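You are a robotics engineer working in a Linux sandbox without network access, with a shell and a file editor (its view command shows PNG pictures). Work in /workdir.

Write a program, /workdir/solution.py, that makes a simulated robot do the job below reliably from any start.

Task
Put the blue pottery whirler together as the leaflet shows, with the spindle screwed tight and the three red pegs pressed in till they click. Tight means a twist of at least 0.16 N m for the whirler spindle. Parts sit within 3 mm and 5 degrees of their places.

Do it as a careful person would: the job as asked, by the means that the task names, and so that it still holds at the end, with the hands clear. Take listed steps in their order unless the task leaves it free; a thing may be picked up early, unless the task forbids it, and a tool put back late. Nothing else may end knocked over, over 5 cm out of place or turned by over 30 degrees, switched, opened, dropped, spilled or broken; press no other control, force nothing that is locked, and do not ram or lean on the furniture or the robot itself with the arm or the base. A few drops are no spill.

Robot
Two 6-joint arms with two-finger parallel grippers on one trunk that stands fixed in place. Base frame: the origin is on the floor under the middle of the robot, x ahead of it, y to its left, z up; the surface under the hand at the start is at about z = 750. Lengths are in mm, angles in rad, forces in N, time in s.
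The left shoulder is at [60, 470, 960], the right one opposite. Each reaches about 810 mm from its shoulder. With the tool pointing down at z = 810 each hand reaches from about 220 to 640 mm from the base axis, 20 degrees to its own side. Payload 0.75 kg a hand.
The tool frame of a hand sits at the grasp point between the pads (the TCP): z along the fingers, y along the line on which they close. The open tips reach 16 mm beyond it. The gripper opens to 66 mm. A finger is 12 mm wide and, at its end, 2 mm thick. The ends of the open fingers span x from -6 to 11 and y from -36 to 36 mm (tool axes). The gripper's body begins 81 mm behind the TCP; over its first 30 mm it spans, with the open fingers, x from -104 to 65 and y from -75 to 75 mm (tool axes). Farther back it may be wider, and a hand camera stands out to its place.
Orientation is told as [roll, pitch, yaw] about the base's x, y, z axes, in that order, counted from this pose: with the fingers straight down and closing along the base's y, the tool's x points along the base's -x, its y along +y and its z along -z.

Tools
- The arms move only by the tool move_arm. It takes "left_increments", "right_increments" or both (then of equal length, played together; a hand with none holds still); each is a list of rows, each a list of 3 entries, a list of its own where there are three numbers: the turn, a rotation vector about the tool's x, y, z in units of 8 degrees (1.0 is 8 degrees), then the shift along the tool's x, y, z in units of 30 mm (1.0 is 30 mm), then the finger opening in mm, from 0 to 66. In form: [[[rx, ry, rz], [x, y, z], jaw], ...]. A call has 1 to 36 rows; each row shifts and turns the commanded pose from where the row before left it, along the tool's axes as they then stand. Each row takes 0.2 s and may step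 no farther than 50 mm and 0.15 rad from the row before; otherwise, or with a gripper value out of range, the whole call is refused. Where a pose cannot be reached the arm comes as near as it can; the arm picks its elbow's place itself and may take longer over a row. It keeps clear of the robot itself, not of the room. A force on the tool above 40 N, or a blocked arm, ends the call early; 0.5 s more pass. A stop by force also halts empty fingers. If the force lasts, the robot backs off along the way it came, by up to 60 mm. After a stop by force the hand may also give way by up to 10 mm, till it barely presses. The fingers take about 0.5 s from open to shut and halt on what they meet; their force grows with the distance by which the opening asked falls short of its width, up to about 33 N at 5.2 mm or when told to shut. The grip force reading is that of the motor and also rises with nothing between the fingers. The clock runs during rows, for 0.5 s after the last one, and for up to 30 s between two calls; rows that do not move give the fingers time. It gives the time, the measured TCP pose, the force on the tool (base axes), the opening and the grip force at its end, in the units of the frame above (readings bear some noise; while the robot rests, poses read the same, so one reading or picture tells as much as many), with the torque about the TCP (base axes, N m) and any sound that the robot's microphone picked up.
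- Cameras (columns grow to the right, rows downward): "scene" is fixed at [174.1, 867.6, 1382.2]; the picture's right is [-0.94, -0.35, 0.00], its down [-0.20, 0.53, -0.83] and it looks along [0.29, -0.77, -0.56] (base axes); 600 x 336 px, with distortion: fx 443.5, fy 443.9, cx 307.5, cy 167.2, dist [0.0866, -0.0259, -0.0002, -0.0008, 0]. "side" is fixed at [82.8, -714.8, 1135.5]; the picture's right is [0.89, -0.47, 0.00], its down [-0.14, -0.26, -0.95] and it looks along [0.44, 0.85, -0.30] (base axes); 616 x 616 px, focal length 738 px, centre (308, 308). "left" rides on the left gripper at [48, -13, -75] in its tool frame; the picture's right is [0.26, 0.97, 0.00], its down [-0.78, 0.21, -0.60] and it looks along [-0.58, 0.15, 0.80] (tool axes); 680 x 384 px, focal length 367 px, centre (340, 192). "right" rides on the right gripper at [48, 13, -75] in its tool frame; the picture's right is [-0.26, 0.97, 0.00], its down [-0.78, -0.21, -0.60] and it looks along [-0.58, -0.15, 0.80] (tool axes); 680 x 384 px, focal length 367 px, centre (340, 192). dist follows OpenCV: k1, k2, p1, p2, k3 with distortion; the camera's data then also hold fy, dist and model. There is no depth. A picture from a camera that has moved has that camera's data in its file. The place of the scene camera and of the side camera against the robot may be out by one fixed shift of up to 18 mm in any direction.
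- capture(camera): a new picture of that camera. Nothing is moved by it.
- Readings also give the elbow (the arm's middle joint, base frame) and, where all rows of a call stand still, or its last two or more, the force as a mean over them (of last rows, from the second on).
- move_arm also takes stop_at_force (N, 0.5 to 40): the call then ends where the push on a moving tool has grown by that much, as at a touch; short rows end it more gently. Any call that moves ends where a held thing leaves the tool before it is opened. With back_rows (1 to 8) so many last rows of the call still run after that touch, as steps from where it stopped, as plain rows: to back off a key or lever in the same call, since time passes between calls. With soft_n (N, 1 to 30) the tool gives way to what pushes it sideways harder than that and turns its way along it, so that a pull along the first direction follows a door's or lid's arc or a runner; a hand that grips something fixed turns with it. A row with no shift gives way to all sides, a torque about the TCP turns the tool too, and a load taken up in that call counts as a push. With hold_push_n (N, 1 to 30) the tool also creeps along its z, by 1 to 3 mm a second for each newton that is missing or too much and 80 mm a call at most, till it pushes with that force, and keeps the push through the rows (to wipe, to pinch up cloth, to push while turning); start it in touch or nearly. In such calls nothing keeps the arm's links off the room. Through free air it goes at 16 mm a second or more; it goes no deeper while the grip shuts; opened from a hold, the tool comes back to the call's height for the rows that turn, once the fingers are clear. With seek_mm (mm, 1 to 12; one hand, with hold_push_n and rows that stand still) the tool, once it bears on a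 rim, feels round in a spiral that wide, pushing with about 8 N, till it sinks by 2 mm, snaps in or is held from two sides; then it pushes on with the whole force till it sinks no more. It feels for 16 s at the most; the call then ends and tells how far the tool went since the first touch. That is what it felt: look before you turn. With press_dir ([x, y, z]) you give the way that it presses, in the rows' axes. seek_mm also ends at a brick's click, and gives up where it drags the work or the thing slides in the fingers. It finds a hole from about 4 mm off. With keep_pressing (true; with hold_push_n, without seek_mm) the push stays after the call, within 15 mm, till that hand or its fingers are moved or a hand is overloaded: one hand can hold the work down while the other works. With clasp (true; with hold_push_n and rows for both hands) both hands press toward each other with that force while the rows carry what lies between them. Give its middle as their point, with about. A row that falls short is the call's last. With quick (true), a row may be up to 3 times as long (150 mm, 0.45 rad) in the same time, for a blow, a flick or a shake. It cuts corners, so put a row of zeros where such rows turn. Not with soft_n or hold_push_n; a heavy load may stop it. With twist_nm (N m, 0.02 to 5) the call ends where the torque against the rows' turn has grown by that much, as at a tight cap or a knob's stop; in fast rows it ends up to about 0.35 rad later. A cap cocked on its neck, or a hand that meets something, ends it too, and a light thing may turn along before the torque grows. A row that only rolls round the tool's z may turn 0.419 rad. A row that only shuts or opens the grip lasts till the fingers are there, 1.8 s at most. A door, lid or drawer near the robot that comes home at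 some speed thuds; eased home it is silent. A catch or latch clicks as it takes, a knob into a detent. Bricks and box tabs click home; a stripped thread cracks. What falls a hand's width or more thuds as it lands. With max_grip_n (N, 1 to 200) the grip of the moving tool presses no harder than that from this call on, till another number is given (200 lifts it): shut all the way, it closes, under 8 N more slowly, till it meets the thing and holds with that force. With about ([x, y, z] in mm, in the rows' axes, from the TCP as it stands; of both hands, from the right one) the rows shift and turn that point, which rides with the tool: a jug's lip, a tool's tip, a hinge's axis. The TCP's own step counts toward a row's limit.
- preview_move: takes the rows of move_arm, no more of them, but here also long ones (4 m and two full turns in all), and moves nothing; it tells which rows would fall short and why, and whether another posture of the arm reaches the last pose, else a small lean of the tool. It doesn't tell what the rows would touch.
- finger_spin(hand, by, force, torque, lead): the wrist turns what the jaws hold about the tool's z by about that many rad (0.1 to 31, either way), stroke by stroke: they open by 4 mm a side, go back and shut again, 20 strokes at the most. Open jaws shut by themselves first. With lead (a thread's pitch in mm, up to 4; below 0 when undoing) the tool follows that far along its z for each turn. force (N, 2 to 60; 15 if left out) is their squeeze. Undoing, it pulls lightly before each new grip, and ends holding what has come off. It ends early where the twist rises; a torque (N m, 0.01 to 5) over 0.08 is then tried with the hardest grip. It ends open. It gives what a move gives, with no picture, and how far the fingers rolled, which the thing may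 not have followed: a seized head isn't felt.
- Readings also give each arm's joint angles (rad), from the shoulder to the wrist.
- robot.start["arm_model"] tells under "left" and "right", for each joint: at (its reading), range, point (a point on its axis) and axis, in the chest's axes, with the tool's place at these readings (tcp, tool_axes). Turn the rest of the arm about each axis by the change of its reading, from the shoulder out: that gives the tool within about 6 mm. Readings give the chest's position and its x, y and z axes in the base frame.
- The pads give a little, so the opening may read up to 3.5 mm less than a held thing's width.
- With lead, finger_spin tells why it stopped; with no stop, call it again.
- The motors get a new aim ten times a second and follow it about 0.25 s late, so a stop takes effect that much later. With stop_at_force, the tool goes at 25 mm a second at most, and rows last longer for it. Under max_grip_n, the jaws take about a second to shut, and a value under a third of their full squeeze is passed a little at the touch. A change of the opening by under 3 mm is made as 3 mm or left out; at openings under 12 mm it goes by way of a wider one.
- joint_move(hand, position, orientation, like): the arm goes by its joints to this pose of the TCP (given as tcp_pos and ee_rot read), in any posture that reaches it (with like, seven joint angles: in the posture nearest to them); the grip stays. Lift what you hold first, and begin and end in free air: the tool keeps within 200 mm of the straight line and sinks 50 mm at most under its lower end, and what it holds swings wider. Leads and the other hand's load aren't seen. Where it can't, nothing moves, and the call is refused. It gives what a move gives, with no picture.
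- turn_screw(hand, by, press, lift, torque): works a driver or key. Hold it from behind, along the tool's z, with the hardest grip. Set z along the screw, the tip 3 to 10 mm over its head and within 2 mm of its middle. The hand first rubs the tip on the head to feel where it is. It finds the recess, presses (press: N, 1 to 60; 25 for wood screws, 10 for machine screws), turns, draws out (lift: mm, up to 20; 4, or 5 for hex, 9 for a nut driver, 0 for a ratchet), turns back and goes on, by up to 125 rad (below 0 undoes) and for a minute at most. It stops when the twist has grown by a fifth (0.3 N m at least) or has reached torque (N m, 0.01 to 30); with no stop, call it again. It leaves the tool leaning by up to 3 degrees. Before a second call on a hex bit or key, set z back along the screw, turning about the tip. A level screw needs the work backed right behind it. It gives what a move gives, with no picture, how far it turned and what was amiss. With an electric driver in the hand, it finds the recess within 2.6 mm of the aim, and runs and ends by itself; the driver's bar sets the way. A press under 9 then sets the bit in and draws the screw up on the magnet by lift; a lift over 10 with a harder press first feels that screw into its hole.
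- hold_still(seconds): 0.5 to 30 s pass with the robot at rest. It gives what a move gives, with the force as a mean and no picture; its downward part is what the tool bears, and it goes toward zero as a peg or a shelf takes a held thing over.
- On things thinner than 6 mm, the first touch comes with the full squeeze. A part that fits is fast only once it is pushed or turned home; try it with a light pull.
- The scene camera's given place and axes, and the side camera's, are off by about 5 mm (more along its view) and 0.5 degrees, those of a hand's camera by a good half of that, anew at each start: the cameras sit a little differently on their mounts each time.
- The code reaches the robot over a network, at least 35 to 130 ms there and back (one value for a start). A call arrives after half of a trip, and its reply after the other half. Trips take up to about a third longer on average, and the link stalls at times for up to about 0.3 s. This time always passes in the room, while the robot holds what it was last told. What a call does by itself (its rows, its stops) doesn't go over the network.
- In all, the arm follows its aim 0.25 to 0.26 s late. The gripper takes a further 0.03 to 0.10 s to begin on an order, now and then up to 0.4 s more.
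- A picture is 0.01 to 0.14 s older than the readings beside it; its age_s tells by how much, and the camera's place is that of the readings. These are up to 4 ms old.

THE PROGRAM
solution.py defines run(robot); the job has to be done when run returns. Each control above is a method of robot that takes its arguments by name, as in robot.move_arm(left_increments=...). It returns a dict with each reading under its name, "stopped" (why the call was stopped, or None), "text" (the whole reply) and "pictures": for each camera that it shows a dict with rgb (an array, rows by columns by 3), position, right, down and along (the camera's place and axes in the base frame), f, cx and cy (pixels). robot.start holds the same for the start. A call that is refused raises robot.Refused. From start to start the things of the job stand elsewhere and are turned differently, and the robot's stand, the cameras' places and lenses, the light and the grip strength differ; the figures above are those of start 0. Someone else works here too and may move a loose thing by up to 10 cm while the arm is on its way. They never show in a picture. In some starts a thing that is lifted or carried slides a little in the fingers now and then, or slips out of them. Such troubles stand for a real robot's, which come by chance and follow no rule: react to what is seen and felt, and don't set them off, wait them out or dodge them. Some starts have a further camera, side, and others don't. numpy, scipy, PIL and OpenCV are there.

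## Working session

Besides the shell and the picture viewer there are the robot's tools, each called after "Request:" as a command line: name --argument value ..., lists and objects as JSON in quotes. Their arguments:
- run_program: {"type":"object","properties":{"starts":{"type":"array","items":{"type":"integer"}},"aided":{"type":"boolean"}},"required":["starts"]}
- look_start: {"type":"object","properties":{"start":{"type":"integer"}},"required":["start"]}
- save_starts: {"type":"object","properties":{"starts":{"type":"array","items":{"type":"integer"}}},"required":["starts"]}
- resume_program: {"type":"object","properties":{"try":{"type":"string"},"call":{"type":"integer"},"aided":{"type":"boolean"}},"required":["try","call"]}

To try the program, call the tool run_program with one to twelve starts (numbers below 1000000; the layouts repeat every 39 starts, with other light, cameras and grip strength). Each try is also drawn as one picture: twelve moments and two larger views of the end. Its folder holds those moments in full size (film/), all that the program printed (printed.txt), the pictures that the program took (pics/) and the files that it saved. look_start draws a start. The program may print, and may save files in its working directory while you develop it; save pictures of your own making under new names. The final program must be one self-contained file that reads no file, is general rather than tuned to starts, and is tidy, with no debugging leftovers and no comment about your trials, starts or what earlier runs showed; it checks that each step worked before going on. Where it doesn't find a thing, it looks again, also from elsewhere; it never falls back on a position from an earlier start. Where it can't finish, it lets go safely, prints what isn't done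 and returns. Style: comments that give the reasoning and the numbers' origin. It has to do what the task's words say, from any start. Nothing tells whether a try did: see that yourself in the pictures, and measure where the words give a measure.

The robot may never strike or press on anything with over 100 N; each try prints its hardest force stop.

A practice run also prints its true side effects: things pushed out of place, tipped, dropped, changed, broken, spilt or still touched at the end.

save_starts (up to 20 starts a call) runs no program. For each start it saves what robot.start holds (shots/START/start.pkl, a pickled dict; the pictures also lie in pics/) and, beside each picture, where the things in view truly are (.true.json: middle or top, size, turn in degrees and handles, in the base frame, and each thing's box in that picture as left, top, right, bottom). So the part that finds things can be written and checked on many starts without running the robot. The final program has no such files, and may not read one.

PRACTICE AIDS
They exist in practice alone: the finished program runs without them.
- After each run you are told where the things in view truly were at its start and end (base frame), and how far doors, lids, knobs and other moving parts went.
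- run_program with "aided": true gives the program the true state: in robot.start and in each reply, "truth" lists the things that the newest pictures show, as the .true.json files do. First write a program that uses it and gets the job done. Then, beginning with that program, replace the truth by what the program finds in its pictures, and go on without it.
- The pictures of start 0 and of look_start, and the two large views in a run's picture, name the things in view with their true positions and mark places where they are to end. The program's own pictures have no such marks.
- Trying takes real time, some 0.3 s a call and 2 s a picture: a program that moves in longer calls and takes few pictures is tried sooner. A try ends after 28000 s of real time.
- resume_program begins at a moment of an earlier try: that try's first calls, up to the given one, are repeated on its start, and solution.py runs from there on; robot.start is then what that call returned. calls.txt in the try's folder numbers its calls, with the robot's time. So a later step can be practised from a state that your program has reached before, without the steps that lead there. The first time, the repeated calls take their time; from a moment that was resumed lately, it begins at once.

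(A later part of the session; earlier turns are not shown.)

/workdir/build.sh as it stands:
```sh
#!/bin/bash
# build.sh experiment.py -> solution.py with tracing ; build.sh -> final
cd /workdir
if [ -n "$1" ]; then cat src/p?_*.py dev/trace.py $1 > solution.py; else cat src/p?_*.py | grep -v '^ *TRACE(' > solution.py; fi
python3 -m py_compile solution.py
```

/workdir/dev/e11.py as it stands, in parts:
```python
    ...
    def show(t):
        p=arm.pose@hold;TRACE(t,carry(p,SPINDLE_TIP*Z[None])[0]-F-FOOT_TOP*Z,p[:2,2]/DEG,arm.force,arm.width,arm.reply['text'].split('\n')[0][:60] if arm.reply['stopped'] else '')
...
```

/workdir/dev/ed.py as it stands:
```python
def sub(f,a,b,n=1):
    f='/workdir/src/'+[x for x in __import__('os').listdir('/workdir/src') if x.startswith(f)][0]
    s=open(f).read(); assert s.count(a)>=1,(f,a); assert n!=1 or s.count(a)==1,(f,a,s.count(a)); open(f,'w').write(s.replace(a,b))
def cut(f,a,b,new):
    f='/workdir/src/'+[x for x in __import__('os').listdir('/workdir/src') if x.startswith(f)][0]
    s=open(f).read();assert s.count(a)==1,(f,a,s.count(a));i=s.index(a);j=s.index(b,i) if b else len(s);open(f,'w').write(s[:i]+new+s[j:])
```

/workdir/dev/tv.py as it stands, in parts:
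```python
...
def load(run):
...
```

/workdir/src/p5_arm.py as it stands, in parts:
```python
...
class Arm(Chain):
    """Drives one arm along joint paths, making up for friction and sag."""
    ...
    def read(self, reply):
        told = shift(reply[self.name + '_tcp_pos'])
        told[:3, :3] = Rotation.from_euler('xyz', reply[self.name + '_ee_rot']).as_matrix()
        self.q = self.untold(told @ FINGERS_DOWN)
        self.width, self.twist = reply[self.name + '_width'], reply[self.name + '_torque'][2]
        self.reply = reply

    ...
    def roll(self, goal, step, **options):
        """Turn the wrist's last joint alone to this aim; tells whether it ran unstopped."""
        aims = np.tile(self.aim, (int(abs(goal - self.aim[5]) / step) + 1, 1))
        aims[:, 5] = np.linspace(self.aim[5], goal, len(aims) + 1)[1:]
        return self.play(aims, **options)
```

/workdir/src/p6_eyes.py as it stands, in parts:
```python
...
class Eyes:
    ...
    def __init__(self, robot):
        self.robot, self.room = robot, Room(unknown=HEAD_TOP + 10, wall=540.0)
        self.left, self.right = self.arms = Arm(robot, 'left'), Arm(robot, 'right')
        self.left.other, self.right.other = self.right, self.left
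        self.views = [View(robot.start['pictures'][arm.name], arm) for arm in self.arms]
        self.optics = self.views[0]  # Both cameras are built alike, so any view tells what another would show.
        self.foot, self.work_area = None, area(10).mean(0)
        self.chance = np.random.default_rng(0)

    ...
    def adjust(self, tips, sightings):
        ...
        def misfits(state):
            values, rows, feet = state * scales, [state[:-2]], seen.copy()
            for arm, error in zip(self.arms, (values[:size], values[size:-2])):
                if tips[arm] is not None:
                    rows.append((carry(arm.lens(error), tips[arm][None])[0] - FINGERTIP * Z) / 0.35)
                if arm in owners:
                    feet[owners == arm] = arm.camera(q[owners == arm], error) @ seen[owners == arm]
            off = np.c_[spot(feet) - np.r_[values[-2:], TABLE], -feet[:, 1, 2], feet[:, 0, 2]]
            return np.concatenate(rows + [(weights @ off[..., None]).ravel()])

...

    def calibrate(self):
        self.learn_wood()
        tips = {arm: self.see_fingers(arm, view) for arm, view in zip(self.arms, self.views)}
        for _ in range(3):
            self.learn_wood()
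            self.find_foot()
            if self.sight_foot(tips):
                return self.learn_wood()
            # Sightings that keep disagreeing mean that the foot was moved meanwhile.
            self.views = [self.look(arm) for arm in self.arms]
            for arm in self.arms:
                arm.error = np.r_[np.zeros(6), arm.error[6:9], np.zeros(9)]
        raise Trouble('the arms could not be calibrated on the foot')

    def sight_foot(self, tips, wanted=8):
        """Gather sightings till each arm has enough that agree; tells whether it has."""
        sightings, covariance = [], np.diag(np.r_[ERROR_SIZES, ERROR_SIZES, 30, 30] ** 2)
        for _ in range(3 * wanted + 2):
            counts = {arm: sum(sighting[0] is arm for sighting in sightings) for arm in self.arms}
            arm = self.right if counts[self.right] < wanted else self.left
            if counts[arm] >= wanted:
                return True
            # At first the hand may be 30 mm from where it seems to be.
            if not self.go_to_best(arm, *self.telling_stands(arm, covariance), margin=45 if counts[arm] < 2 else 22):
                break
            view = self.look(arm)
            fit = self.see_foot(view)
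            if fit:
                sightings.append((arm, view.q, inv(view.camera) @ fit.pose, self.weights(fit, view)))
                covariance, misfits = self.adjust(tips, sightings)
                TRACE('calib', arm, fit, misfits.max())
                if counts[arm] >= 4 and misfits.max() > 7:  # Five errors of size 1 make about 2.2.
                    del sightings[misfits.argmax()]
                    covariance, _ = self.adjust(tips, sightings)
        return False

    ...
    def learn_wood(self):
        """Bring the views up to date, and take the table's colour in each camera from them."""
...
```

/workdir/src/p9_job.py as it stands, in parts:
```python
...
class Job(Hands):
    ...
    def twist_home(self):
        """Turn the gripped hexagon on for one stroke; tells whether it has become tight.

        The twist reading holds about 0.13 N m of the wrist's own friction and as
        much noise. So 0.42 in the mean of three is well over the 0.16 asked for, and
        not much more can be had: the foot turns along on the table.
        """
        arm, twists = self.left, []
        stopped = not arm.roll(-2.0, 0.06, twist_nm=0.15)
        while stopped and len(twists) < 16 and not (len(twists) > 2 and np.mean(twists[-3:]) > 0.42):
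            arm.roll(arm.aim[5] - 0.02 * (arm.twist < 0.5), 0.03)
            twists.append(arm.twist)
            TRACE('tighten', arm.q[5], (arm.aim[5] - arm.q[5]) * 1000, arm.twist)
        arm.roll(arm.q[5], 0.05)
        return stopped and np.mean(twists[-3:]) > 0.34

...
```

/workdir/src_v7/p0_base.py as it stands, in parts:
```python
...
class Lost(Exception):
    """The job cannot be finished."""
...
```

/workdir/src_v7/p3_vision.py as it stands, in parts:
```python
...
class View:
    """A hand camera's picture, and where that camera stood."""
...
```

```bash
cd /workdir && cat > dev/dark.py <<'EOF'
import cv2,numpy as np,glob,sys
for d in sorted(glob.glob('/workdir/shots/*'),key=lambda d:int(d.split('/')[-1])):
    if int(d.split('/')[-1])<int(sys.argv[1]): continue
    o=[]
    for n in ('left','right'):
        im=cv2.imread(f'{d}/pics/000_{n}.png');o.append((round(im.mean()),round((im.max(2)<12).mean(),2)))
    if len(sys.argv)<3 or max(x[1] for x in o)>.03: print(d.split('/')[-1],o)
EOF
python3 dev/dark.py 200; cat shots/208/pics/000_right.true.json | head -c 900
```

```text
208 [(129, np.float64(0.0)), (1, np.float64(1.0))]
300 [(143, np.float64(0.0)), (144, np.float64(0.0))]
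301 [(122, np.float64(0.0)), (138, np.float64(0.0))]
302 [(143, np.float64(0.0)), (135, np.float64(0.0))]
303 [(110, np.float64(0.0)), (135, np.float64(0.0))]
304 [(149, np.float64(0.0)), (156, np.float64(0.0))]
305 [(133, np.float64(0.0)), (126, np.float64(0.0))]
306 [(118, np.float64(0.0)), (125, np.float64(0.0))]
307 [(154, np.float64(0.0)), (109, np.float64(0.0))]
308 [(137, np.float64(0.0)), (145, np.float64(0.0))]
309 [(123, np.float64(0.0)), (150, np.float64(0.0))]
310 [(140, np.float64(0.0)), (148, np.float64(0.0))]
311 [(135, np.float64(0.0)), (141, np.float64(0.0))]
312 [(129, np.float64(0.0)), (129, np.float64(0.0))]
313 [(123, np.float64(0.0)), (116, np.float64(0.0))]
314 [(137, np.float64(0.0)), (136, np.float64(0.0))]
315 [(154, np.float64(0.0)), (142, np.float64(0.0))]
316 [(124, np.float64(0.0)), (95, np.float64(0.0))]
317 [(130, np.float64(0.0)), (129, np.float64(0.0))]
318 [(90, np.float64(0.0)), (137, np.float64(0.0))]
{"time_s": 0.0, "things": [{"name": "bearing washer", "centre": [396.0, -76.0, 779.0], "size": [38.0, 38.0, 7.0], "yaw": 90.0, "tilt": 0, "foot_top_z": [776.0, 783.0], "box": [412, 78, 454, 124]}, {"name": "ball ring", "centre": [471.0, -77.0, 780.0], "size": [38.0, 38.0, 8.0], "yaw": 90.0, "tilt": 0, "foot_top_z": [776.0, 784.0], "box": [424, 158, 466, 196]}, {"name": "bearing washer", "centre": [546.0, -77.0, 779.0], "size": [38.0, 38.0, 7.0], "yaw": 90.0, "tilt": 0, "foot_top_z": [776.0, 783.0], "box": [433, 221, 471, 254]}, {"name": "spoked whirler head", "centre": [438.0, 304.0, 770.0], "size": [160.0, 160.0, 40.0], "yaw": -93.0, "tilt": 0, "foot_top_z": [750.0, 790.0]}, {"name": "whirler spindle", "centre": [304.0, 157.0, 763.0], "size": [35.0, 30.0, 74.0], "yaw": 34.0, "tilt": 98, "foot_top_z": [743.0, 783.0]}, {"name": "centring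 peg", "centre": [640.0, -145.0, 758.0], "size": [16
```

Request:
save_starts --starts '[319,320,321,322,323,324,325,326,327,328,329,330,331,332,333,334,335,336,337,338]'

```text
shots/319: start.pkl, pics/000_scene.true.json, pics/000_right.true.json, pics/000_left.true.json, pics/000_side.true.json
shots/320: start.pkl, pics/000_scene.true.json, pics/000_right.true.json, pics/000_left.true.json, pics/000_side.true.json
shots/321: start.pkl, pics/000_scene.true.json, pics/000_right.true.json, pics/000_left.true.json, pics/000_side.true.json
shots/322: start.pkl, pics/000_scene.true.json, pics/000_right.true.json, pics/000_left.true.json, pics/000_side.true.json
shots/323: start.pkl, pics/000_scene.true.json, pics/000_right.true.json, pics/000_left.true.json, pics/000_side.true.json
shots/324: start.pkl, pics/000_scene.true.json, pics/000_right.true.json, pics/000_left.true.json, pics/000_side.true.json
shots/325: start.pkl, pics/000_scene.true.json, pics/000_right.true.json, pics/000_left.true.json, pics/000_side.true.json
shots/326: start.pkl, pics/000_scene.true.json, pics/000_right.true.json, pics/000_left.true.json, pics/000_side.true.json
shots/327: start.pkl, pics/000_scene.true.json, pics/000_right.true.json, pics/000_left.true.json, pics/000_side.true.json
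shots/328: start.pkl, pics/000_scene.true.json, pics/000_right.true.json, pics/000_left.true.json, pics/000_side.true.json
shots/329: start.pkl, pics/000_scene.true.json, pics/000_right.true.json, pics/000_left.true.json, pics/000_side.true.json
shots/330: start.pkl, pics/000_scene.true.json, pics/000_right.true.json, pics/000_left.true.json, pics/000_side.true.json
shots/331: start.pkl, pics/000_scene.true.json, pics/000_right.true.json, pics/000_left.true.json, pics/000_side.true.json
shots/332: start.pkl, pics/000_scene.true.json, pics/000_right.true.json, pics/000_left.true.json, pics/000_side.true.json
shots/333: start.pkl, pics/000_scene.true.json, pics/000_right.true.json, pics/000_left.true.json, pics/000_side.true.json
shots/334: start.pkl, pics/000_scene.true.json, pics/000_right.true.json, pics/000_left.true.json, pics/000_side.true.json
shots/335: start.pkl, pics/000_scene.true.json, pics/000_right.true.json, pics/000_left.true.json, pics/000_side.true.json
shots/336: start.pkl, pics/000_scene.true.json, pics/000_right.true.json, pics/000_left.true.json, pics/000_side.true.json
shots/337: start.pkl, pics/000_scene.true.json, pics/000_right.true.json, pics/000_left.true.json, pics/000_side.true.json
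shots/338: start.pkl, pics/000_scene.true.json, pics/000_right.true.json, pics/000_left.true.json, pics/000_side.true.json
```

Request:
save_starts --starts '[339,340,341,342,343,344,345,346,347,348,349,350,351,352,353,354,355,356,357,358]'

```text
shots/339: start.pkl, pics/000_scene.true.json, pics/000_right.true.json, pics/000_left.true.json, pics/000_side.true.json
shots/340: start.pkl, pics/000_scene.true.json, pics/000_right.true.json, pics/000_left.true.json, pics/000_side.true.json
shots/341: start.pkl, pics/000_scene.true.json, pics/000_right.true.json, pics/000_left.true.json, pics/000_side.true.json
shots/342: start.pkl, pics/000_scene.true.json, pics/000_right.true.json, pics/000_left.true.json, pics/000_side.true.json
shots/343: start.pkl, pics/000_scene.true.json, pics/000_right.true.json, pics/000_left.true.json, pics/000_side.true.json
shots/344: start.pkl, pics/000_scene.true.json, pics/000_right.true.json, pics/000_left.true.json, pics/000_side.true.json
shots/345: start.pkl, pics/000_scene.true.json, pics/000_right.true.json, pics/000_left.true.json, pics/000_side.true.json
shots/346: start.pkl, pics/000_scene.true.json, pics/000_right.true.json, pics/000_left.true.json, pics/000_side.true.json
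shots/347: start.pkl, pics/000_scene.true.json, pics/000_right.true.json, pics/000_left.true.json, pics/000_side.true.json
shots/348: start.pkl, pics/000_scene.true.json, pics/000_right.true.json, pics/000_left.true.json, pics/000_side.true.json
shots/349: start.pkl, pics/000_scene.true.json, pics/000_right.true.json, pics/000_left.true.json, pics/000_side.true.json
shots/350: start.pkl, pics/000_scene.true.json, pics/000_right.true.json, pics/000_left.true.json, pics/000_side.true.json
shots/351: start.pkl, pics/000_scene.true.json, pics/000_right.true.json, pics/000_left.true.json, pics/000_side.true.json
shots/352: start.pkl, pics/000_scene.true.json, pics/000_right.true.json, pics/000_left.true.json, pics/000_side.true.json
shots/353: start.pkl, pics/000_scene.true.json, pics/000_right.true.json, pics/000_left.true.json, pics/000_side.true.json
shots/354: start.pkl, pics/000_scene.true.json, pics/000_right.true.json, pics/000_left.true.json, pics/000_side.true.json
shots/355: start.pkl, pics/000_scene.true.json, pics/000_right.true.json, pics/000_left.true.json, pics/000_side.true.json
shots/356: start.pkl, pics/000_scene.true.json, pics/000_right.true.json, pics/000_left.true.json, pics/000_side.true.json
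shots/357: start.pkl, pics/000_scene.true.json, pics/000_right.true.json, pics/000_left.true.json, pics/000_side.true.json
shots/358: start.pkl, pics/000_scene.true.json, pics/000_right.true.json, pics/000_left.true.json, pics/000_side.true.json
```

Request:
save_starts --starts '[359,360,361,362,363,364,365,366,367,368,369,370,371,372,373,374,375,376,377,378]'

```text
shots/359: start.pkl, pics/000_scene.true.json, pics/000_right.true.json, pics/000_left.true.json, pics/000_side.true.json
shots/360: start.pkl, pics/000_scene.true.json, pics/000_right.true.json, pics/000_left.true.json, pics/000_side.true.json
shots/361: start.pkl, pics/000_scene.true.json, pics/000_right.true.json, pics/000_left.true.json, pics/000_side.true.json
shots/362: start.pkl, pics/000_scene.true.json, pics/000_right.true.json, pics/000_left.true.json, pics/000_side.true.json
shots/363: start.pkl, pics/000_scene.true.json, pics/000_right.true.json, pics/000_left.true.json, pics/000_side.true.json
shots/364: start.pkl, pics/000_scene.true.json, pics/000_right.true.json, pics/000_left.true.json, pics/000_side.true.json
shots/365: start.pkl, pics/000_scene.true.json, pics/000_right.true.json, pics/000_left.true.json, pics/000_side.true.json
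shots/366: start.pkl, pics/000_scene.true.json, pics/000_right.true.json, pics/000_left.true.json, pics/000_side.true.json
shots/367: start.pkl, pics/000_scene.true.json, pics/000_right.true.json, pics/000_left.true.json, pics/000_side.true.json
shots/368: start.pkl, pics/000_scene.true.json, pics/000_right.true.json, pics/000_left.true.json, pics/000_side.true.json
shots/369: start.pkl, pics/000_scene.true.json, pics/000_right.true.json, pics/000_left.true.json, pics/000_side.true.json
shots/370: start.pkl, pics/000_scene.true.json, pics/000_right.true.json, pics/000_left.true.json, pics/000_side.true.json
shots/371: start.pkl, pics/000_scene.true.json, pics/000_right.true.json, pics/000_left.true.json, pics/000_side.true.json
shots/372: start.pkl, pics/000_scene.true.json, pics/000_right.true.json, pics/000_left.true.json, pics/000_side.true.json
shots/373: start.pkl, pics/000_scene.true.json, pics/000_right.true.json, pics/000_left.true.json, pics/000_side.true.json
shots/374: start.pkl, pics/000_scene.true.json, pics/000_right.true.json, pics/000_left.true.json, pics/000_side.true.json
shots/375: start.pkl, pics/000_scene.true.json, pics/000_right.true.json, pics/000_left.true.json, pics/000_side.true.json
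shots/376: start.pkl, pics/000_scene.true.json, pics/000_right.true.json, pics/000_left.true.json, pics/000_side.true.json
shots/377: start.pkl, pics/000_scene.true.json, pics/000_right.true.json, pics/000_left.true.json, pics/000_side.true.json
shots/378: start.pkl, pics/000_scene.true.json, pics/000_right.true.json, pics/000_left.true.json, pics/000_side.true.json
```

Request:
save_starts --starts '[379,380,381,382,383,384,385,386,387,388,389,390,391,392,393,394,395,396,397,398]'

```text
shots/379: start.pkl, pics/000_scene.true.json, pics/000_right.true.json, pics/000_left.true.json, pics/000_side.true.json
shots/380: start.pkl, pics/000_scene.true.json, pics/000_right.true.json, pics/000_left.true.json, pics/000_side.true.json
shots/381: start.pkl, pics/000_scene.true.json, pics/000_right.true.json, pics/000_left.true.json, pics/000_side.true.json
shots/382: start.pkl, pics/000_scene.true.json, pics/000_right.true.json, pics/000_left.true.json, pics/000_side.true.json
shots/383: start.pkl, pics/000_scene.true.json, pics/000_right.true.json, pics/000_left.true.json, pics/000_side.true.json
shots/384: start.pkl, pics/000_scene.true.json, pics/000_right.true.json, pics/000_left.true.json, pics/000_side.true.json
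shots/385: start.pkl, pics/000_scene.true.json, pics/000_right.true.json, pics/000_left.true.json, pics/000_side.true.json
shots/386: start.pkl, pics/000_scene.true.json, pics/000_right.true.json, pics/000_left.true.json, pics/000_side.true.json
shots/387: start.pkl, pics/000_scene.true.json, pics/000_right.true.json, pics/000_left.true.json, pics/000_side.true.json
shots/388: start.pkl, pics/000_scene.true.json, pics/000_right.true.json, pics/000_left.true.json, pics/000_side.true.json
shots/389: start.pkl, pics/000_scene.true.json, pics/000_right.true.json, pics/000_left.true.json, pics/000_side.true.json
shots/390: start.pkl, pics/000_scene.true.json, pics/000_right.true.json, pics/000_left.true.json, pics/000_side.true.json
shots/391: start.pkl, pics/000_scene.true.json, pics/000_right.true.json, pics/000_left.true.json, pics/000_side.true.json
shots/392: start.pkl, pics/000_scene.true.json, pics/000_right.true.json, pics/000_left.true.json, pics/000_side.true.json
shots/393: start.pkl, pics/000_scene.true.json, pics/000_right.true.json, pics/000_left.true.json, pics/000_side.true.json
shots/394: start.pkl, pics/000_scene.true.json, pics/000_right.true.json, pics/000_left.true.json, pics/000_side.true.json
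shots/395: start.pkl, pics/000_scene.true.json, pics/000_right.true.json, pics/000_left.true.json, pics/000_side.true.json
shots/396: start.pkl, pics/000_scene.true.json, pics/000_right.true.json, pics/000_left.true.json, pics/000_side.true.json
shots/397: start.pkl, pics/000_scene.true.json, pics/000_right.true.json, pics/000_left.true.json, pics/000_side.true.json
shots/398: start.pkl, pics/000_scene.true.json, pics/000_right.true.json, pics/000_left.true.json, pics/000_side.true.json
```

```bash
cd /workdir; python3 dev/dark.py 0 x; ls shots | wc -l
```

```text
208 [(129, np.float64(0.0)), (1, np.float64(1.0))]
139
```

```bash
cd /workdir && rm -rf runs/052_start208/looks runs/052_start208/pics/[1-9]* ; grep -n -B22 -A16 "trouble" runs/052_start229/trace.txt | cut -c1-200; echo; sed -n '/step/,$p' runs/052_start233/trace.txt | grep -v -E "search|dip|pull|fallen" | head -60 | cut -c1-230
```

```text
70-#86 t234 c57 spindle [spindle [457.17 164.78 825.87] z[-0.01  0.01  1.  ] m0.80 v1.00 t0.85]
71-#89 t247 c57 stroke 15.20 0.10 [ 2.  -2.4 -0.8] True
72-#92 t252 c57 spindle [spindle [457.05 165.15 824.9 ] z[-0.01  0.01  1.  ] m0.80 v1.00 t0.90]
73-#98 t268 c57 stroke 15.20 0.11 [-4.2  2.2 -0.4] True
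74-#101 t273 c57 spindle [spindle [456.6  165.29 823.03] z[-0.02  0.02  1.  ] m0.79 v1.00 t0.90]
75-#104 t286 c57 stroke 15.20 0.15 [ 2.5 -2.2  0.1] True
76-#107 t291 c57 spindle [spindle [455.59 166.11 822.07] z[-0.01  0.01  1.  ] m0.80 v1.00 t0.90]
77-#113 t299 c57 hex 29.60
78-#121 t324 c58 spindle [spindle [456.5  165.63 820.19] z[-0.  0.  1.] m0.87 v1.00 t0.97]
79-#121 t324 c58 home False -0.03
80-#126 t337 c58 hex 29.60
81-#133 t361 c58 spindle [spindle [456.41 166.16 819.65] z[0. 0. 1.] m0.89 v1.00 t0.97]
82-#133 t361 c58 home False -0.58
83-#138 t373 c58 hex 29.60
84-#145 t401 c58 spindle [spindle [453.78 163.83 826.69] z[0.04 0.02 1.  ] m0.50 v1.00 t0.97]
85-#145 t401 c58 home False 6.46
86-#151 t416 c59 hex 31.40
87-#152 t417 c59 TEXT ['stopped in row 3 (left hand): the torque grew by the amount asked; the commanded pose is now the measured one'] []
88-#153 t418 c59 tighten 2.13 -19.89 0.43
89-#154 t418 c59 tighten 2.11 -28.77 0.61
90-#155 t419 c59 tighten 2.11 -29.14 0.64
91-#160 t424 c59 spindle [spindle [458.15 168.39 819.67] z[ 0.01 -0.01  1.  ] m0.33 v1.00 t0.97]
92:#160 t424 c59 trouble the spindle is not where the hand has turned it attempt:2370 mount_spindle:2240 tighten:2225 after_stroke:2160
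93-#165 t430 c59 whirler <foot [456.99 165.32 750.22] z[0. 0. 1.]> [foot [450.38 161.4  750.03] z[-0.  0.  1.] m0.96 v0.42 t0.95]
94-#165 t430 c59 spindle [spindle [449.42 160.46 820.72] z[-0.01 -0.    1.  ] m0.78 v1.00 t0.39]
95-#169 t437 c60 hex 29.60
96-#170 t438 c60 TEXT ['stopped in row 3 (left hand): the torque grew by the amount asked; the commanded pose is now the measured one'] []
97-#171 t439 c60 tighten 2.29 -26.04 0.26
98-#172 t440 c60 tighten 2.29 -39.17 0.56
99-#173 t441 c60 tighten 2.28 -37.01 0.49
100-#178 t445 c60 spindle [spindle [449.9  161.82 819.23] z[-0.01  0.01  1.  ] m0.89 v1.00 t0.97]
101-#178 t445 c60 home True -0.80
102-#178 t445 c60 step <<run_path>.Job object at 0x7f6f1dada660>
103-#178 t445 c62 plan <washer [500.71 -77.96 776.  ] z[0. 0. 1.]> 2.02 left H(w38 jaw52 h4 tilt40 c0.0) P[0. 0. 0.]z[0. 0. 1.] None
104-#181 t454 c62 before <washer [500.71 -77.96 776.  ] z[0. 0. 1.]> [washer [499.7  -75.15 775.79] z[-0. -0.  1.] m0.79 v1.00 t0.98]
105-#186 t459 c62 at [ 0.11  0.17 -0.19] [-3.   3.1  1. ]
106-#187 t461 c62 gripped 35.90 [ 0.32  0.07 -0.06] [-4.5  6.4  2. ]
107-#188 t462 c62 lifted 35.90 [ 4.7 -6.3 -4.8] [ 0.36 18.3  13.75  2.21  3.46 -0.6 ]
108-#190 t467 c63 whirler <foot [450.38 161.4  750.03] z[0. 0. 1.]> [foot [450.03 161.32 750.08] z[-0.  0.  1.] m0.83 v0.26 t0.80]

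#47 t146 c51 step <<run_path>.Job object at 0x7f0b8a8d2660>
#47 t146 c61 plan <peg [336.54 -27.62 758.  ] z[-0.89 -0.45  0.  ]> 4.52 right H(w16 jaw30 h5 tilt-90 c0.0) P[0. 0. 0.]z[0. 0. 1.] P[ 299.54 -218.29  758.  ]z[0. 1. 0.]
#50 t188 c62 before <peg [336.54 -27.62 758.  ] z[-0.89 -0.45  0.  ]> [peg [337.33 -26.67 756.91] z[-0.89 -0.45  0.  ] m0.92 v1.00 t0.94]
#55 t193 c62 at [-1.33 -0.1  -1.27] [-5.6 -8.5  1.9]
#56 t194 c62 gripped 14.60 [-1.03 -0.72 -1.55] [-5.5 -9.2  1.5]
#57 t196 c62 lifted 14.60 [ 0.1 -1.1 -5.2] [ 0.23 16.82 11.38  2.05  0.79  1.8 ]
#60 t204 c62 lower [-0.83 -0.77  7.77] [-3.9 -2.7  1.9] 14.60 right
#61 t205 c62 lower [0.69 0.17 0.93] [1.7 0.4 3. ] 14.60 right
#62 t205 c62 lower [-0.25  1.51 -1.39] [0.6 1.1 2.7] 14.60 right
#63 t207 c62 released [-0.3  -0.   -0.69]
#65 t210 c67 plan <peg [ 299.29 -216.78  758.  ] z[0. 1. 0.]> 1.97 right H(w16 jaw30 h5 tilt60 c0.0) P[0. 0. 0.]z[0. 0. 1.] None
#65 t210 c68 drag [339.54   9.38 750.  ] 0.84 H(w48 jaw64 h37 tilt20 c0.0)
#68 t223 c68 before <foot [467.54 -38.62 750.  ] z[0. 0. 1.]> [foot [466.87 -38.02 750.07] z[-0.  0.  1.] m0.84 v0.73 t0.96]
#74 t229 c68 at [-0.38  0.8  -1.57] [-0.3  0.5  1.3]
#75 t231 c68 gripped 47.60 [-0.6   0.69 -1.36] [-1.7  2.7  3. ]
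#83 t246 c68 released [-0.2  0.1 -0. ]
#87 t251 c68 whirler <foot [338.68  10.96 750.  ] z[0. 0. 1.]> [foot [343.26   6.19 749.96] z[-0. -0.  1.] m0.81 v0.82 t0.97]
#87 t251 c72 plan <spindle [ 609.93 -198.05  763.3 ] z[ 0.12  0.98 -0.14]> 12.48 right H(w35 jaw54 h-20 tilt-134 c1.9) P[0. 0. 0.]z[0. 0. 1.] P[ 406.78 -214.37  780.42]z[-0.86  0.5  -0.14]
#90 t263 c72 before <spindle [ 609.93 -198.05  763.3 ] z[ 0.12  0.98 -0.14]> [spindle [ 609.78 -196.92  762.94] z[ 0.11  0.99 -0.11] m0.64 v0.83 t0.93]
#97 t270 c72 at [-2.73  5.89 -1.32] [ 5.2 -0.9  2.2]
#97 t270 c72 trouble the fingers are held up on their way to the spindle attempt:2370 mount_spindle:2234 stand_spindle:2133 fetch:1915 take:1671 grasp:1657
#101 t275 c75 plan <spindle [ 609.78 -196.92  762.94] z[ 0.11  0.99 -0.11]> inf left H(w16 jaw32 h4 tilt66 c0.0) P[0. 0. 0.]z[0. 0. 1.] None
#101 t275 c75 trouble the spindle cannot be gripped as it seems to lie attempt:2370 mount_spindle:2234 stand_spindle:2133 fetch:1914 plan:1604
#108 t291 c81 plan <spindle [ 608.38 -198.5   763.3 ] z[ 0.09  0.99 -0.14]> 12.54 right H(w35 jaw54 h-20 tilt134 c1.9) P[0. 0. 0.]z[0. 0. 1.] P[ 406.78 -214.37  780.42]z[-0.86  0.5  -0.14]
#110 t304 c81 before <spindle [ 608.38 -198.5   763.3 ] z[ 0.09  0.99 -0.14]> [spindle [ 608.97 -197.92  762.7 ] z[ 0.06  0.98 -0.17] m0.74 v1.00 t0.70]
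#117 t310 c81 at [-1.51  1.17 -0.86] [8.  1.6 1.7]
#118 t312 c81 gripped 30.60 [-1.16  0.63 -2.57] [ 0.3 -0.5  2.8]
#119 t314 c81 lifted 29.60 [-0.5 -0.9 -6.9] [-0.87 13.88 32.18 -2.53 -9.55 -6.12]
#122 t320 c81 lower [1.1  0.25 5.24] [0.7 0.7 0.9] 29.60 right
#123 t321 c81 lower [1.06 0.1  2.42] [-1.4 -2.6  9.3] 29.60 right
#124 t322 c81 lower [1.35 0.35 2.29] [ 2.2 -1.1  9.1] 29.60 right
#125 t323 c81 lower [1.35 0.45 2.39] [-1.1 -1.4  9.9] 29.60 right
#126 t324 c81 lower [1.41 0.49 2.29] [-8.3 -5.5 12.3] 29.60 right
#127 t326 c81 released [-0.31 -0.29  0.29]
#129 t329 c84 plan <spindle [ 408.19 -213.88  780.42] z[-0.86  0.5  -0.14]> 2.33 right H(w16 jaw32 h4 tilt50 c0.0) P[0. 0. 0.]z[0. 0. 1.] None
#131 t337 c84 before <spindle [ 408.19 -213.88  780.42] z[-0.86  0.5  -0.14]> [spindle [ 401.76 -206.21  779.61] z[-0.91  0.39 -0.1 ] m0.39 v1.00 t0.76]
#131 t337 c84 trouble the spindle is not where it was attempt:2370 mount_spindle:2234 stand_spindle:2133 fetch:1915 take:1671 grasp:1647
#140 t353 c102 plan <spindle [ 405.04 -204.72  779.6 ] z[-0.9   0.4  -0.18]> 2.62 right H(w16 jaw32 h4 tilt-50 c0.0) P[0. 0. 0.]z[0. 0. 1.] None
#143 t378 c102 before <spindle [ 405.04 -204.72  779.6 ] z[-0.9   0.4  -0.18]> [spindle [ 403.81 -203.33  779.78] z[-0.88  0.44 -0.15] m0.75 v1.00 t0.85]
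#147 t382 c102 at [ 0.81 -0.27  0.32] [-1.4 -1.2  1.2]
#148 t384 c102 gripped 15.20 [ 0.42 -0.56  0.2 ] [-0.9 -1.9 -0.2]
#149 t385 c102 lifted 15.20 [ 0.6  0.3 -6.5] [ 3.64 15.91 10.84  5.28 -0.02  3.25]
#151 t392 c103 whirler <foot [343.26   6.19 749.96] z[0. 0. 1.]> [foot [343.21   6.27 749.51] z[-0.01 -0.    1.  ] m0.84 v0.91 t0.98]
#151 t392 c103 load <spindle [-1.02  0.   14.4 ] z[ 0.77 -0.   -0.64]> P[-0.65 -0.08 13.77]z[ 0.77 -0.   -0.64] [spindle [501.15 -34.9  871.74] z[-0.08  0.18  0.98] m0.92 v0.46 t0.57]
#154 t396 c103 hover [-0.25 -0.95 -1.13]
#155 t396 c104 load <spindle [-0.65 -0.08 13.77] z[ 0.77 -0.   -0.64]> P[-0.67 -0.01 13.78]z[ 0.77 -0.01 -0.64] [spindle [342.42   4.64 837.32] z[ 0.   -0.01  1.  ] m0.90 v0.46 t0.97]
#155 t396 c104 group [ 0.54 -0.54  0.31 -0.   -0.02  0.  ] 0.94 0.27
#156 t398 c104 hover [ 0.31 -0.79 -0.41]
#161 t403 c104 inserted 2.00 [ 0.07  0.22 -1.49]
#162 t405 c104 released [-0.  -0.2 -0.1]
#167 t416 c104 whirler <foot [343.21   6.27 749.51] z[0. 0. 1.]> [foot [343.77   5.57 750.13] z[ 0.   -0.01  1.  ] m0.85 v0.61 t0.96]
#167 t416 c104 spindle [spindle [344.07   4.78 826.09] z[-0.    0.01  1.  ] m0.81 v0.93 t0.65]
#175 t439 c104 stroke 15.00 0.09 [ 0.1  0.8 -0.1] True
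#178 t444 c104 spindle [spindle [344.13   4.62 826.1 ] z[-0.01  0.02  1.  ] m0.79 v1.00 t0.53]
#182 t457 c104 stroke 15.00 0.11 [-0.8  0.8  0.1] True
#185 t462 c104 spindle [spindle [344.3    5.01 824.27] z[-0.02  0.03  1.  ] m0.77 v1.00 t0.50]
#192 t475 c104 stroke 15.20 0.12 [ 1.2 -1.4  2.6] True
#195 t480 c105 spindle [spindle [344.45   4.56 823.45] z[-0.01  0.01  1.  ] m0.77 v1.00 t0.50]
#200 t493 c105 stroke 15.20 0.13 [-0.4  1.4 -0.5] True
#203 t498 c105 spindle [spindle [344.54   4.7  822.21] z[-0.01  0.01  1.  ] m0.72 v1.00 t0.52]
```

```bash
cd /workdir/runs/052_start229 && python3 - <<'EOF'
import pickle,numpy as np
L=pickle.load(open('log.pkl','rb'))
for n,k,a,o in L:
    if 111<=n<=176: print(n,k,o['clock'],len(a.get('left_increments',[])),a.get('twist_nm',''),o['left_tcp_pos'],o['left_joint angles'][-1],o['left_width'],o['left_contact_force'],o['left_torque'],o.get('heard'),o['stopped'] and o['stopped'][:40])
EOF
```

```text
111 move_arm 296.1 2  [457.9, 164.3, 815.2] 2.492 48.1 [-3.9, 3.1, 1.7] [0.02, 0.01, -0.02] None None
112 move_arm 296.9 1  [458.6, 164.9, 817.0] 2.498 48.1 [-5.7, 3.7, -0.1] [-0.11, -0.05, -0.09] None None
113 move_arm 298.6 4  [458.7, 163.9, 817.9] 2.499 29.6 [-6.3, 4.1, -0.1] [-0.19, -0.11, 0.04] None None
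114 move_arm 310.4 36 0.15 [457.7, 164.8, 816.8] 0.377 29.6 [-5.4, 2.9, 0.0] [-0.01, -0.11, 0.14] None None
115 move_arm 318.2 36 0.15 [459.2, 165.0, 816.8] -1.759 29.6 [-2.9, 2.0, 0.4] [0.09, -0.02, 0.15] None None
116 move_arm 319.6 4 0.15 [459.3, 164.9, 816.8] -1.998 29.6 [1.3, -0.7, 0.3] [0.17, 0.04, 0.14] None None
117 move_arm 320.4 1  [459.3, 164.9, 816.8] -2.0 29.6 [1.7, -0.7, 0.1] [0.14, 0.07, 0.17] None None
118 move_arm 321.9 3  [460.1, 164.3, 816.8] -2.004 47.4 [2.9, -1.5, -1.4] [0.07, 0.06, 0.09] None None
119 move_arm 323.1 3  [459.9, 164.9, 845.0] -2.007 47.4 [-0.3, -0.4, -4.8] [0.02, -0.09, 0.07] None None
120 move_arm 324.1 2  [459.7, 165.1, 869.6] -2.007 65.5 [0.3, 0.3, -4.4] [0.01, -0.06, 0.04] None None
122 move_arm 331.9 34  [458.5, 163.2, 873.7] 2.178 65.5 [9.7, -7.0, -1.4] [0.0, 0.11, -0.07] None None
123 move_arm 333.3 3  [459.5, 163.4, 835.2] 2.183 47.4 [0.4, -1.2, 2.3] [0.07, 0.03, -0.1] None None
124 move_arm 334.3 2  [457.8, 165.9, 814.1] 2.187 47.4 [-6.3, 3.9, 2.4] [0.1, 0.03, -0.08] None None
125 move_arm 335.1 1  [458.5, 165.4, 813.5] 2.187 47.4 [-2.8, 2.4, -1.3] [0.06, 0.01, 0.0] None None
126 move_arm 336.8 4  [458.8, 165.3, 813.5] 2.187 29.6 [-2.8, 2.8, 0.3] [0.09, 0.01, 0.02] None None
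127 move_arm 348.6 36 0.15 [458.9, 164.2, 813.1] 0.042 29.6 [-3.3, 0.0, 0.2] [-0.01, -0.17, 0.17] None None
128 move_arm 356.1 34 0.15 [458.0, 164.4, 812.8] -1.995 29.6 [2.2, -1.8, -0.2] [0.0, -0.12, 0.15] None None
129 move_arm 356.9 1  [458.0, 164.4, 812.8] -1.995 29.6 [1.3, -2.6, -0.3] [0.03, -0.07, 0.11] None None
130 move_arm 358.3 3  [459.0, 163.8, 812.8] -1.995 47.4 [5.5, -4.9, -1.5] [0.08, 0.09, 0.05] None None
131 move_arm 359.5 3  [459.5, 163.0, 842.3] -1.995 47.4 [0.1, 0.0, -3.5] [-0.09, -0.02, 0.04] None None
132 move_arm 360.6 2  [460.1, 163.1, 867.9] -1.995 65.5 [1.1, 1.2, -4.0] [-0.09, -0.02, -0.09] None None
134 move_arm 368.4 34  [457.2, 165.0, 874.9] 2.182 65.5 [10.1, -7.1, -1.8] [0.07, 0.06, -0.13] None None
135 move_arm 369.8 4  [459.1, 164.6, 836.5] 2.175 47.4 [-0.1, -0.9, 3.2] [-0.05, 0.08, 0.04] None None
136 move_arm 370.8 2  [457.2, 166.5, 813.3] 2.187 47.4 [-8.1, 5.5, 1.5] [0.05, 0.05, -0.1] None None
137 move_arm 371.7 1  [459.5, 164.6, 814.6] 2.187 47.4 [-3.7, 2.3, -1.4] [-0.02, 0.1, 0.12] None None
138 move_arm 373.3 4  [459.0, 164.1, 814.7] 2.185 29.6 [-5.6, 3.2, 1.3] [-0.19, 0.13, 0.11] None None
139 move_arm 385.5 36 0.15 [459.0, 164.4, 814.1] 0.049 29.6 [1.5, -0.5, 0.7] [0.19, 0.13, 0.39] None None
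140 move_arm 396.1 34 0.15 [469.9, 169.1, 817.3] -1.979 5.5 [1.7, 0.4, -0.8] [0.27, 0.19, 0.32] None None
141 move_arm 396.9 1  [469.9, 169.0, 817.2] -1.981 5.5 [7.0, -2.6, 0.4] [0.21, 0.27, 0.15] None None
142 move_arm 398.4 3  [465.3, 162.6, 817.4] -1.981 47.7 [5.1, -2.8, -0.7] [0.03, -0.04, 0.07] None None
143 move_arm 399.6 3  [465.4, 162.5, 847.2] -1.981 47.7 [0.6, 0.2, -4.3] [-0.03, -0.02, -0.07] None None
144 move_arm 400.6 2  [465.6, 162.3, 872.4] -1.979 65.9 [1.2, 1.1, -3.9] [-0.06, -0.02, -0.08] None None
146 move_arm 409.2 36  [457.3, 124.2, 937.5] 1.778 65.9 [0.8, -0.1, 3.1] [-0.03, 0.09, -0.07] None None
147 move_arm 410.9 5  [456.3, 161.7, 881.9] 2.147 65.9 [0.4, -0.9, 3.6] [0.0, 0.1, -0.06] None None
148 move_arm 412.3 4  [456.4, 162.3, 841.0] 2.149 47.7 [1.5, -0.7, 2.0] [0.03, 0.06, -0.03] None None
149 move_arm 413.3 2  [455.9, 162.9, 822.2] 2.15 47.7 [-2.0, 1.9, 2.6] [0.07, 0.06, 0.06] None None
150 move_arm 414.1 1  [455.6, 162.9, 820.5] 2.15 47.7 [3.0, -3.5, 0.8] [0.08, 0.03, 0.08] None None
151 move_arm 415.8 4  [453.7, 162.7, 819.8] 2.15 31.4 [4.4, -3.5, 0.3] [0.11, 0.19, 0.09] None None
152 move_arm 416.9 36 0.15 [453.3, 161.3, 819.7] 2.122 31.4 [-3.7, 2.3, 0.2] [0.01, -0.09, 0.02] None stopped in row 3 (left hand): the torque
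153 move_arm 417.7 1  [453.4, 161.3, 819.7] 2.124 31.4 [-2.7, 1.6, 0.4] [0.0, 0.17, 0.43] None None
154 move_arm 418.5 1  [453.4, 161.4, 819.7] 2.114 31.4 [-4.5, 0.6, 0.2] [-0.15, -0.15, 0.61] None None
155 move_arm 419.3 1  [453.4, 161.4, 819.7] 2.114 31.4 [-4.0, 1.7, 0.0] [-0.2, -0.19, 0.64] None None
156 move_arm 420.1 1  [453.4, 161.4, 819.7] 2.115 31.4 [-1.9, 0.0, -0.9] [-0.18, -0.09, 0.09] None None
157 move_arm 421.6 3  [453.3, 160.9, 819.7] 2.112 48.5 [2.4, -0.9, -0.7] [0.09, 0.03, 0.05] None None
158 move_arm 422.8 3  [456.1, 159.6, 861.1] 2.112 48.5 [1.2, -0.1, -4.5] [0.0, -0.07, -0.05] None None
159 move_arm 423.8 2  [457.6, 158.4, 893.1] 2.112 65.9 [0.3, -1.1, -4.2] [-0.07, -0.07, -0.04] None None
161 move_arm 425.2 2  [457.8, 158.3, 893.6] 2.112 65.9 [0.8, 0.6, -4.0] [-0.01, -0.06, -0.02] None None
162 move_arm 426.2 0  [458.0, 158.3, 893.7] 2.112 65.9 [0.2, 0.2, -4.7] [-0.07, -0.06, 0.01] None None
163 joint_move 427.2 0  [458.3, 157.5, 894.1] 2.112 65.9 [-3.7, 2.0, 0.6] [0.1, 0.05, -0.03] None None
164 move_arm 429.6 9  [419.4, 118.2, 863.3] 1.71 65.9 [-5.8, 7.6, 1.2] [-0.1, 0.0, 0.08] None None
166 move_arm 433.2 13  [452.1, 157.9, 874.7] 2.3 65.9 [-1.1, -0.4, 2.4] [-0.01, -0.1, -0.1] None None
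167 move_arm 434.6 4  [451.6, 158.4, 835.5] 2.307 48.1 [0.2, -1.7, 2.9] [0.09, 0.06, -0.01] None None
168 move_arm 435.6 2  [451.6, 160.0, 814.5] 2.307 48.1 [-2.8, 2.4, 1.6] [-0.02, 0.12, -0.01] None None
169 move_arm 437.3 4  [452.3, 160.2, 813.0] 2.307 29.6 [-0.6, 0.2, 3.3] [0.1, -0.08, 0.02] None None
170 move_arm 438.3 36 0.15 [452.3, 160.0, 813.0] 2.286 29.6 [0.9, -1.2, 0.8] [0.03, 0.01, -0.27] None stopped in row 3 (left hand): the torque
171 move_arm 439.1 1  [452.2, 160.0, 813.0] 2.292 29.6 [1.7, -1.7, 2.1] [0.26, 0.0, 0.26] None None
172 move_arm 440.0 1  [452.3, 159.9, 813.0] 2.283 29.6 [1.3, -1.8, -0.8] [-0.11, -0.03, 0.56] None None
173 move_arm 440.8 1  [452.3, 160.0, 813.0] 2.283 29.6 [0.7, -1.5, 0.2] [-0.05, 0.07, 0.49] None None
174 move_arm 441.6 1  [452.2, 159.9, 813.0] 2.29 29.6 [3.3, -1.8, 0.6] [-0.03, 0.19, -0.2] None None
175 move_arm 443.0 3  [451.9, 159.5, 812.6] 2.292 47.4 [5.1, -4.4, -0.7] [0.1, 0.04, -0.11] None None
176 move_arm 444.2 3  [455.0, 158.9, 847.6] 2.302 47.4 [0.1, 0.0, -4.4] [-0.09, -0.04, -0.05] None None
```

```bash
cd /workdir && python3 - <<'EOF'
import pickle,numpy as np,glob
free=[];odd=[];peak=[]
for d in sorted(glob.glob('runs/0[345]*')):
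    if d[5:8]<'034' or '044'<=d[5:8]<='050': continue
    try: L=pickle.load(open(d+'/log.pkl','rb'))
    except: continue
    for i,(n,k,a,o) in enumerate(L):
        if a.get('twist_nm')==0.15:
            if not o['stopped']:
                free.append(o['left_torque'][2])
                if o['left_torque'][2]>.24 or o['left_width']<28: odd.append((d[5:],n,len(a['left_increments']),o['left_torque'][2],o['left_width'],L[i+1][3]['left_torque'][2],bool(L[i+1][3]['stopped'])))
            else:
                t=[]
                for m in L[i+1:i+19]:
                    if m[3]['left_width']>40: break
                    t.append(m[3]['left_torque'][2])
                peak.append((d[5:],o['left_width'],t))
        if o.get('heard') and 'crack' in str(o['heard']): print('CRACK',d)
print(len(free),np.percentile(free,[0,5,50,95,99,100]))
for x in odd: print(x)
for x in peak: print(*x)
EOF
```

```text
219 [0.02   0.09   0.14   0.211  0.3774 0.41  ]
('034_start10', 169, 36, 0.4, 29.6, 0.02, True)
('034_start6', 193, 36, 0.41, 29.4, -0.39, True)
('036_start14', 152, 36, 0.25, 29.4, -0.11, True)
('041_start35', 309, 36, 0.29, 29.6, -0.15, True)
('042_start38', 282, 36, 0.27, 29.4, -0.32, True)
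('051_start201', 155, 36, 0.26, 29.5, -0.41, True)
('052_start229', 139, 36, 0.39, 29.6, 0.32, False)
('052_start229', 140, 34, 0.32, 5.5, 0.15, False)
034_start10 29.9 [0.5, 0.48, 0.68, 0.11]
034_start4 29.4 [-0.14, 0.39, 0.64, 0.64, -0.37]
034_start5 29.4 [0.27, 0.67, 0.63, -0.12]
034_start6 29.6 [-0.07, 0.4, 0.36, 0.67, -0.15]
036_start14 29.4 [0.23, 0.7, 0.64, -0.13]
036_start15 29.4 [-0.1, 0.37, 0.44, 0.65, -0.35]
036_start8 29.5 [0.16, 0.35, 0.37, 0.38, 0.4, 0.41, 0.4, 0.44, 0.42, 0.69, -0.14]
036_start9 29.7 [0.19, 0.51, 0.43, 0.59, -0.16]
037_start16 29.6 [0.22, 0.32, 0.36, 0.35, 0.4, 0.44, 0.37, 0.45, 0.43, 0.37, 0.47, -0.21]
037_start17 29.4 [0.15, 0.41, 0.42, 0.38, 0.46, 0.62, -0.22]
037_start18 29.6 [0.03, 0.41, 0.66, 0.59, -0.18]
037_start19 29.4 [-0.05, 0.37, 0.41, 0.4, 0.36, 0.41, 0.42, 0.46, -0.31]
038_start20 29.3 [0.22, 0.39, 0.37, 0.39, 0.45, 0.68, -0.13]
038_start21 29.4 [0.24, 0.55, 0.58, -0.1]
038_start22 29.4 [-0.03, 0.38, 0.34, 0.38, 0.41, 0.43, 0.42, 0.44, -0.4]
038_start23 29.6 [-0.08, 0.52, 0.51, 0.52, -0.4]
039_start24 29.4 [-0.07, 0.38, 0.39, 0.64, -0.37]
039_start25 29.4 [0.19, 0.63, 0.58, -0.3]
039_start26 29.2 [0.18, 0.34, 0.41, 0.36, 0.42, 0.4, 0.41, 0.42, 0.37, 0.43, 0.39, 0.62, -0.14]
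039_start27 29.4 [0.18, 0.41, 0.44, 0.45, -0.18]
040_start28 29.4 [-0.09, 0.42, 0.61, 0.65, -0.33]
040_start29 29.3 [0.17, 0.32, 0.36, 0.38, 0.46, 0.48, -0.14]
040_start30 29.5 [0.18, 0.32, 0.35, 0.37, 0.36, 0.34, 0.41, 0.39, 0.39, 0.4, 0.36, 0.39, 0.56, -0.14]
040_start31 29.6 [-0.02, 0.44, 0.55, 0.51, -0.34]
041_start32 29.6 [0.03, 0.46, 0.69, 0.64, -0.1]
041_start33 29.5 [0.23, 0.7, 0.62, -0.21]
041_start34 29.4 [-0.09, 0.29, 0.37, 0.41, 0.4, 0.4, 0.42, 0.46, -0.16]
041_start35 29.6 [0.21, 0.64, 0.65, -0.12]
042_start36 29.4 [0.19, 0.34, 0.37, 0.36, 0.32, 0.41, 0.39, 0.42, 0.35, 0.42, 0.37, 0.44, 0.48, -0.23]
042_start37 29.2 [0.11, 0.32, 0.4, 0.41, 0.39, 0.45, 0.42, 0.46, -0.16]
042_start38 29.4 [0.21, 0.64, 0.59, -0.11]
042_start7 29.5 [0.28, 0.35, 0.35, 0.38, 0.36, 0.39, 0.43, 0.4, 0.42, 0.4, 0.45, -0.2]
043_start118 29.5 [0.15, 0.3, 0.28, 0.3, 0.32, 0.38, 0.38, 0.39, 0.43, 0.41, 0.41, 0.44, 0.37, 0.56, -0.17]
043_start125 29.4 [0.21, 0.59, 0.52, -0.19]
043_start130 29.4 [-0.02, 0.44, 0.64, 0.59, -0.35]
043_start138 29.4 [0.16, 0.34, 0.38, 0.36, 0.41, 0.4, 0.41, 0.4, 0.39, 0.41, 0.58, -0.12]
051_start169 29.4 [0.09, 0.43, 0.48, 0.47, -0.2]
051_start201 29.5 [0.19, 0.42, 0.61, 0.61, -0.34]
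051_start215 29.4 [0.19, 0.3, 0.31, 0.34, 0.35, 0.38, 0.39, 0.41, 0.44, 0.41, 0.38, 0.43, 0.43, 0.64, -0.14]
051_start226 29.5 [0.16, 0.31, 0.34, 0.33, 0.35, 0.38, 0.37, 0.46, 0.42, 0.41, -0.11]
052_start222 29.5 [0.18, 0.64, 0.61, -0.15]
052_start229 31.4 [0.43, 0.61, 0.64, 0.09]
052_start229 29.6 [0.26, 0.56, 0.49, -0.2]
052_start233 29.6 [0.22, 0.27, 0.29, 0.32, 0.31, 0.37, 0.34, 0.39, 0.42, 0.4, 0.38, 0.37, 0.4, 0.38, 0.51, -0.08]
```

```bash
cd /workdir && cat > /tmp/t1.py <<'EOF'
exec(open('dev/ed.py').read())
sub('p9',"""        arm, twists = self.left, []
        stopped = not arm.roll(-2.0, 0.06, twist_nm=0.15)
""","""        arm, twists, stopped = self.left, [], False
        # The stroke takes several calls, and each minds only how the twist grows during it.
        for goal in np.linspace(arm.aim[5], -2.0, 4)[1:]:
            stopped = stopped or not arm.roll(goal, 0.06, twist_nm=0.15) or arm.twist > 0.24
""")
sub('p6',"""        self.left, self.right = self.arms = Arm(robot, 'left'), Arm(robot, 'right')
        self.left.other, self.right.other = self.right, self.left
        self.views = [View(robot.start['pictures'][arm.name], arm) for arm in self.arms]
        self.optics = self.views[0]  # Both cameras are built alike, so any view tells what another would show.
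""","""        self.left, self.right = Arm(robot, 'left'), Arm(robot, 'right')
        self.left.other, self.right.other = self.right, self.left
        views = [View(robot.start['pictures'][arm.name], arm) for arm in (self.left, self.right)]
        self.optics = views[0]  # Both cameras are built alike, so any view tells what another would show.
        # A hand whose camera gives a blank picture cannot be calibrated, so it stays out of the work.
        self.views = [view for view in views if view.rgb.std() > 8]
        self.arms = [view.arm for view in self.views]
""")
sub('p6',"""            for arm, error in zip(self.arms, (values[:size], values[size:-2])):
                if tips[arm] is not None:
""","""            for arm, error in ((self.left, values[:size]), (self.right, values[size:-2])):
                if tips.get(arm) is not None:
""")
sub('p6',"""    def calibrate(self):
        self.learn_wood()
""","""    def calibrate(self):
        if self.left not in self.arms:
            raise Lost('the camera of the left hand, which has to turn the spindle, shows nothing')
        self.learn_wood()
""")
sub('p6',"""            arm = self.right if counts[self.right] < wanted else self.left
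            if counts[arm] >= wanted:
""","""            arm = self.right if counts.get(self.right, wanted) < wanted else self.left
            if counts[arm] >= wanted:
""")
EOF
python3 /tmp/t1.py && ./build.sh && python3 dev/unused.py; grep -n "self.arms\|self.right" src/*; python3 - <<'EOF'
import cv2,glob,numpy as np
s=[cv2.imread(f).std() for f in glob.glob('/workdir/shots/*/pics/000_[lr]*.png')];print(np.sort(s)[:5])
ims=[cv2.resize(cv2.imread(f'/workdir/shots/{k}/pics/000_{n}.png'),(136,77),interpolation=cv2.INTER_AREA) for k in range(300,398) for n in ('left','right')]
cv2.imwrite('/tmp/a.png',np.vstack([np.hstack(ims[k:k+14]) for k in range(0,196,14)]))
EOF
```

```text
attr set()
long []
2395 127960
src/p6_eyes.py:27:        self.left, self.right = Arm(robot, 'left'), Arm(robot, 'right')
src/p6_eyes.py:28:        self.left.other, self.right.other = self.right, self.left
src/p6_eyes.py:29:        views = [View(robot.start['pictures'][arm.name], arm) for arm in (self.left, self.right)]
src/p6_eyes.py:33:        self.arms = [view.arm for view in self.views]
src/p6_eyes.py:111:            for arm, error in ((self.left, values[:size]), (self.right, values[size:-2])):
src/p6_eyes.py:119:        state = np.r_[self.left.error, self.right.error, self.foot.middle[:2]] / scales
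src/p6_eyes.py:127:        self.left.error, self.right.error = values[:size], values[size:-2]
src/p6_eyes.py:134:        own = np.r_[np.arange(size) + (size if arm is self.right else 0), -2, -1]
src/p6_eyes.py:146:        if self.left not in self.arms:
src/p6_eyes.py:149:        tips = {arm: self.see_fingers(arm, view) for arm, view in zip(self.arms, self.views)}
src/p6_eyes.py:156:            self.views = [self.look(arm) for arm in self.arms]
src/p6_eyes.py:157:            for arm in self.arms:
src/p6_eyes.py:165:            counts = {arm: sum(sighting[0] is arm for sighting in sightings) for arm in self.arms}
src/p6_eyes.py:166:            arm = self.right if counts.get(self.right, wanted) < wanted else self.left
src/p6_eyes.py:197:        for arm in self.arms:
src/p6_eyes.py:234:        for arm in self.arms:
src/p8_hands.py:195:            self.lay_down(arm, shift(2 * Z) @ free_places(self.arms, self.room.things, arm.load.shape))
src/p9_job.py:93:            arm, hold, spin, rest = plan(self.arms, thing, places, self.besides(thing), self.besides(thing))
src/p9_job.py:248:            arm, hold, spin, rest = plan(self.arms, part, places, self.besides(part), later)
src/p9_job.py:477:            arm, hold, spin, _ = plan(self.arms, peg, peg.pose[None], self.besides(peg), self.besides(peg))
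src/p9_job.py:534:        for arm in self.arms:
src/p9_job.py:536:        for arm in self.arms:
src/p9_job.py:587:        for arm in self.arms:
[ 1.20989754 46.31119356 48.75193276 49.47392977 51.69896159]
```

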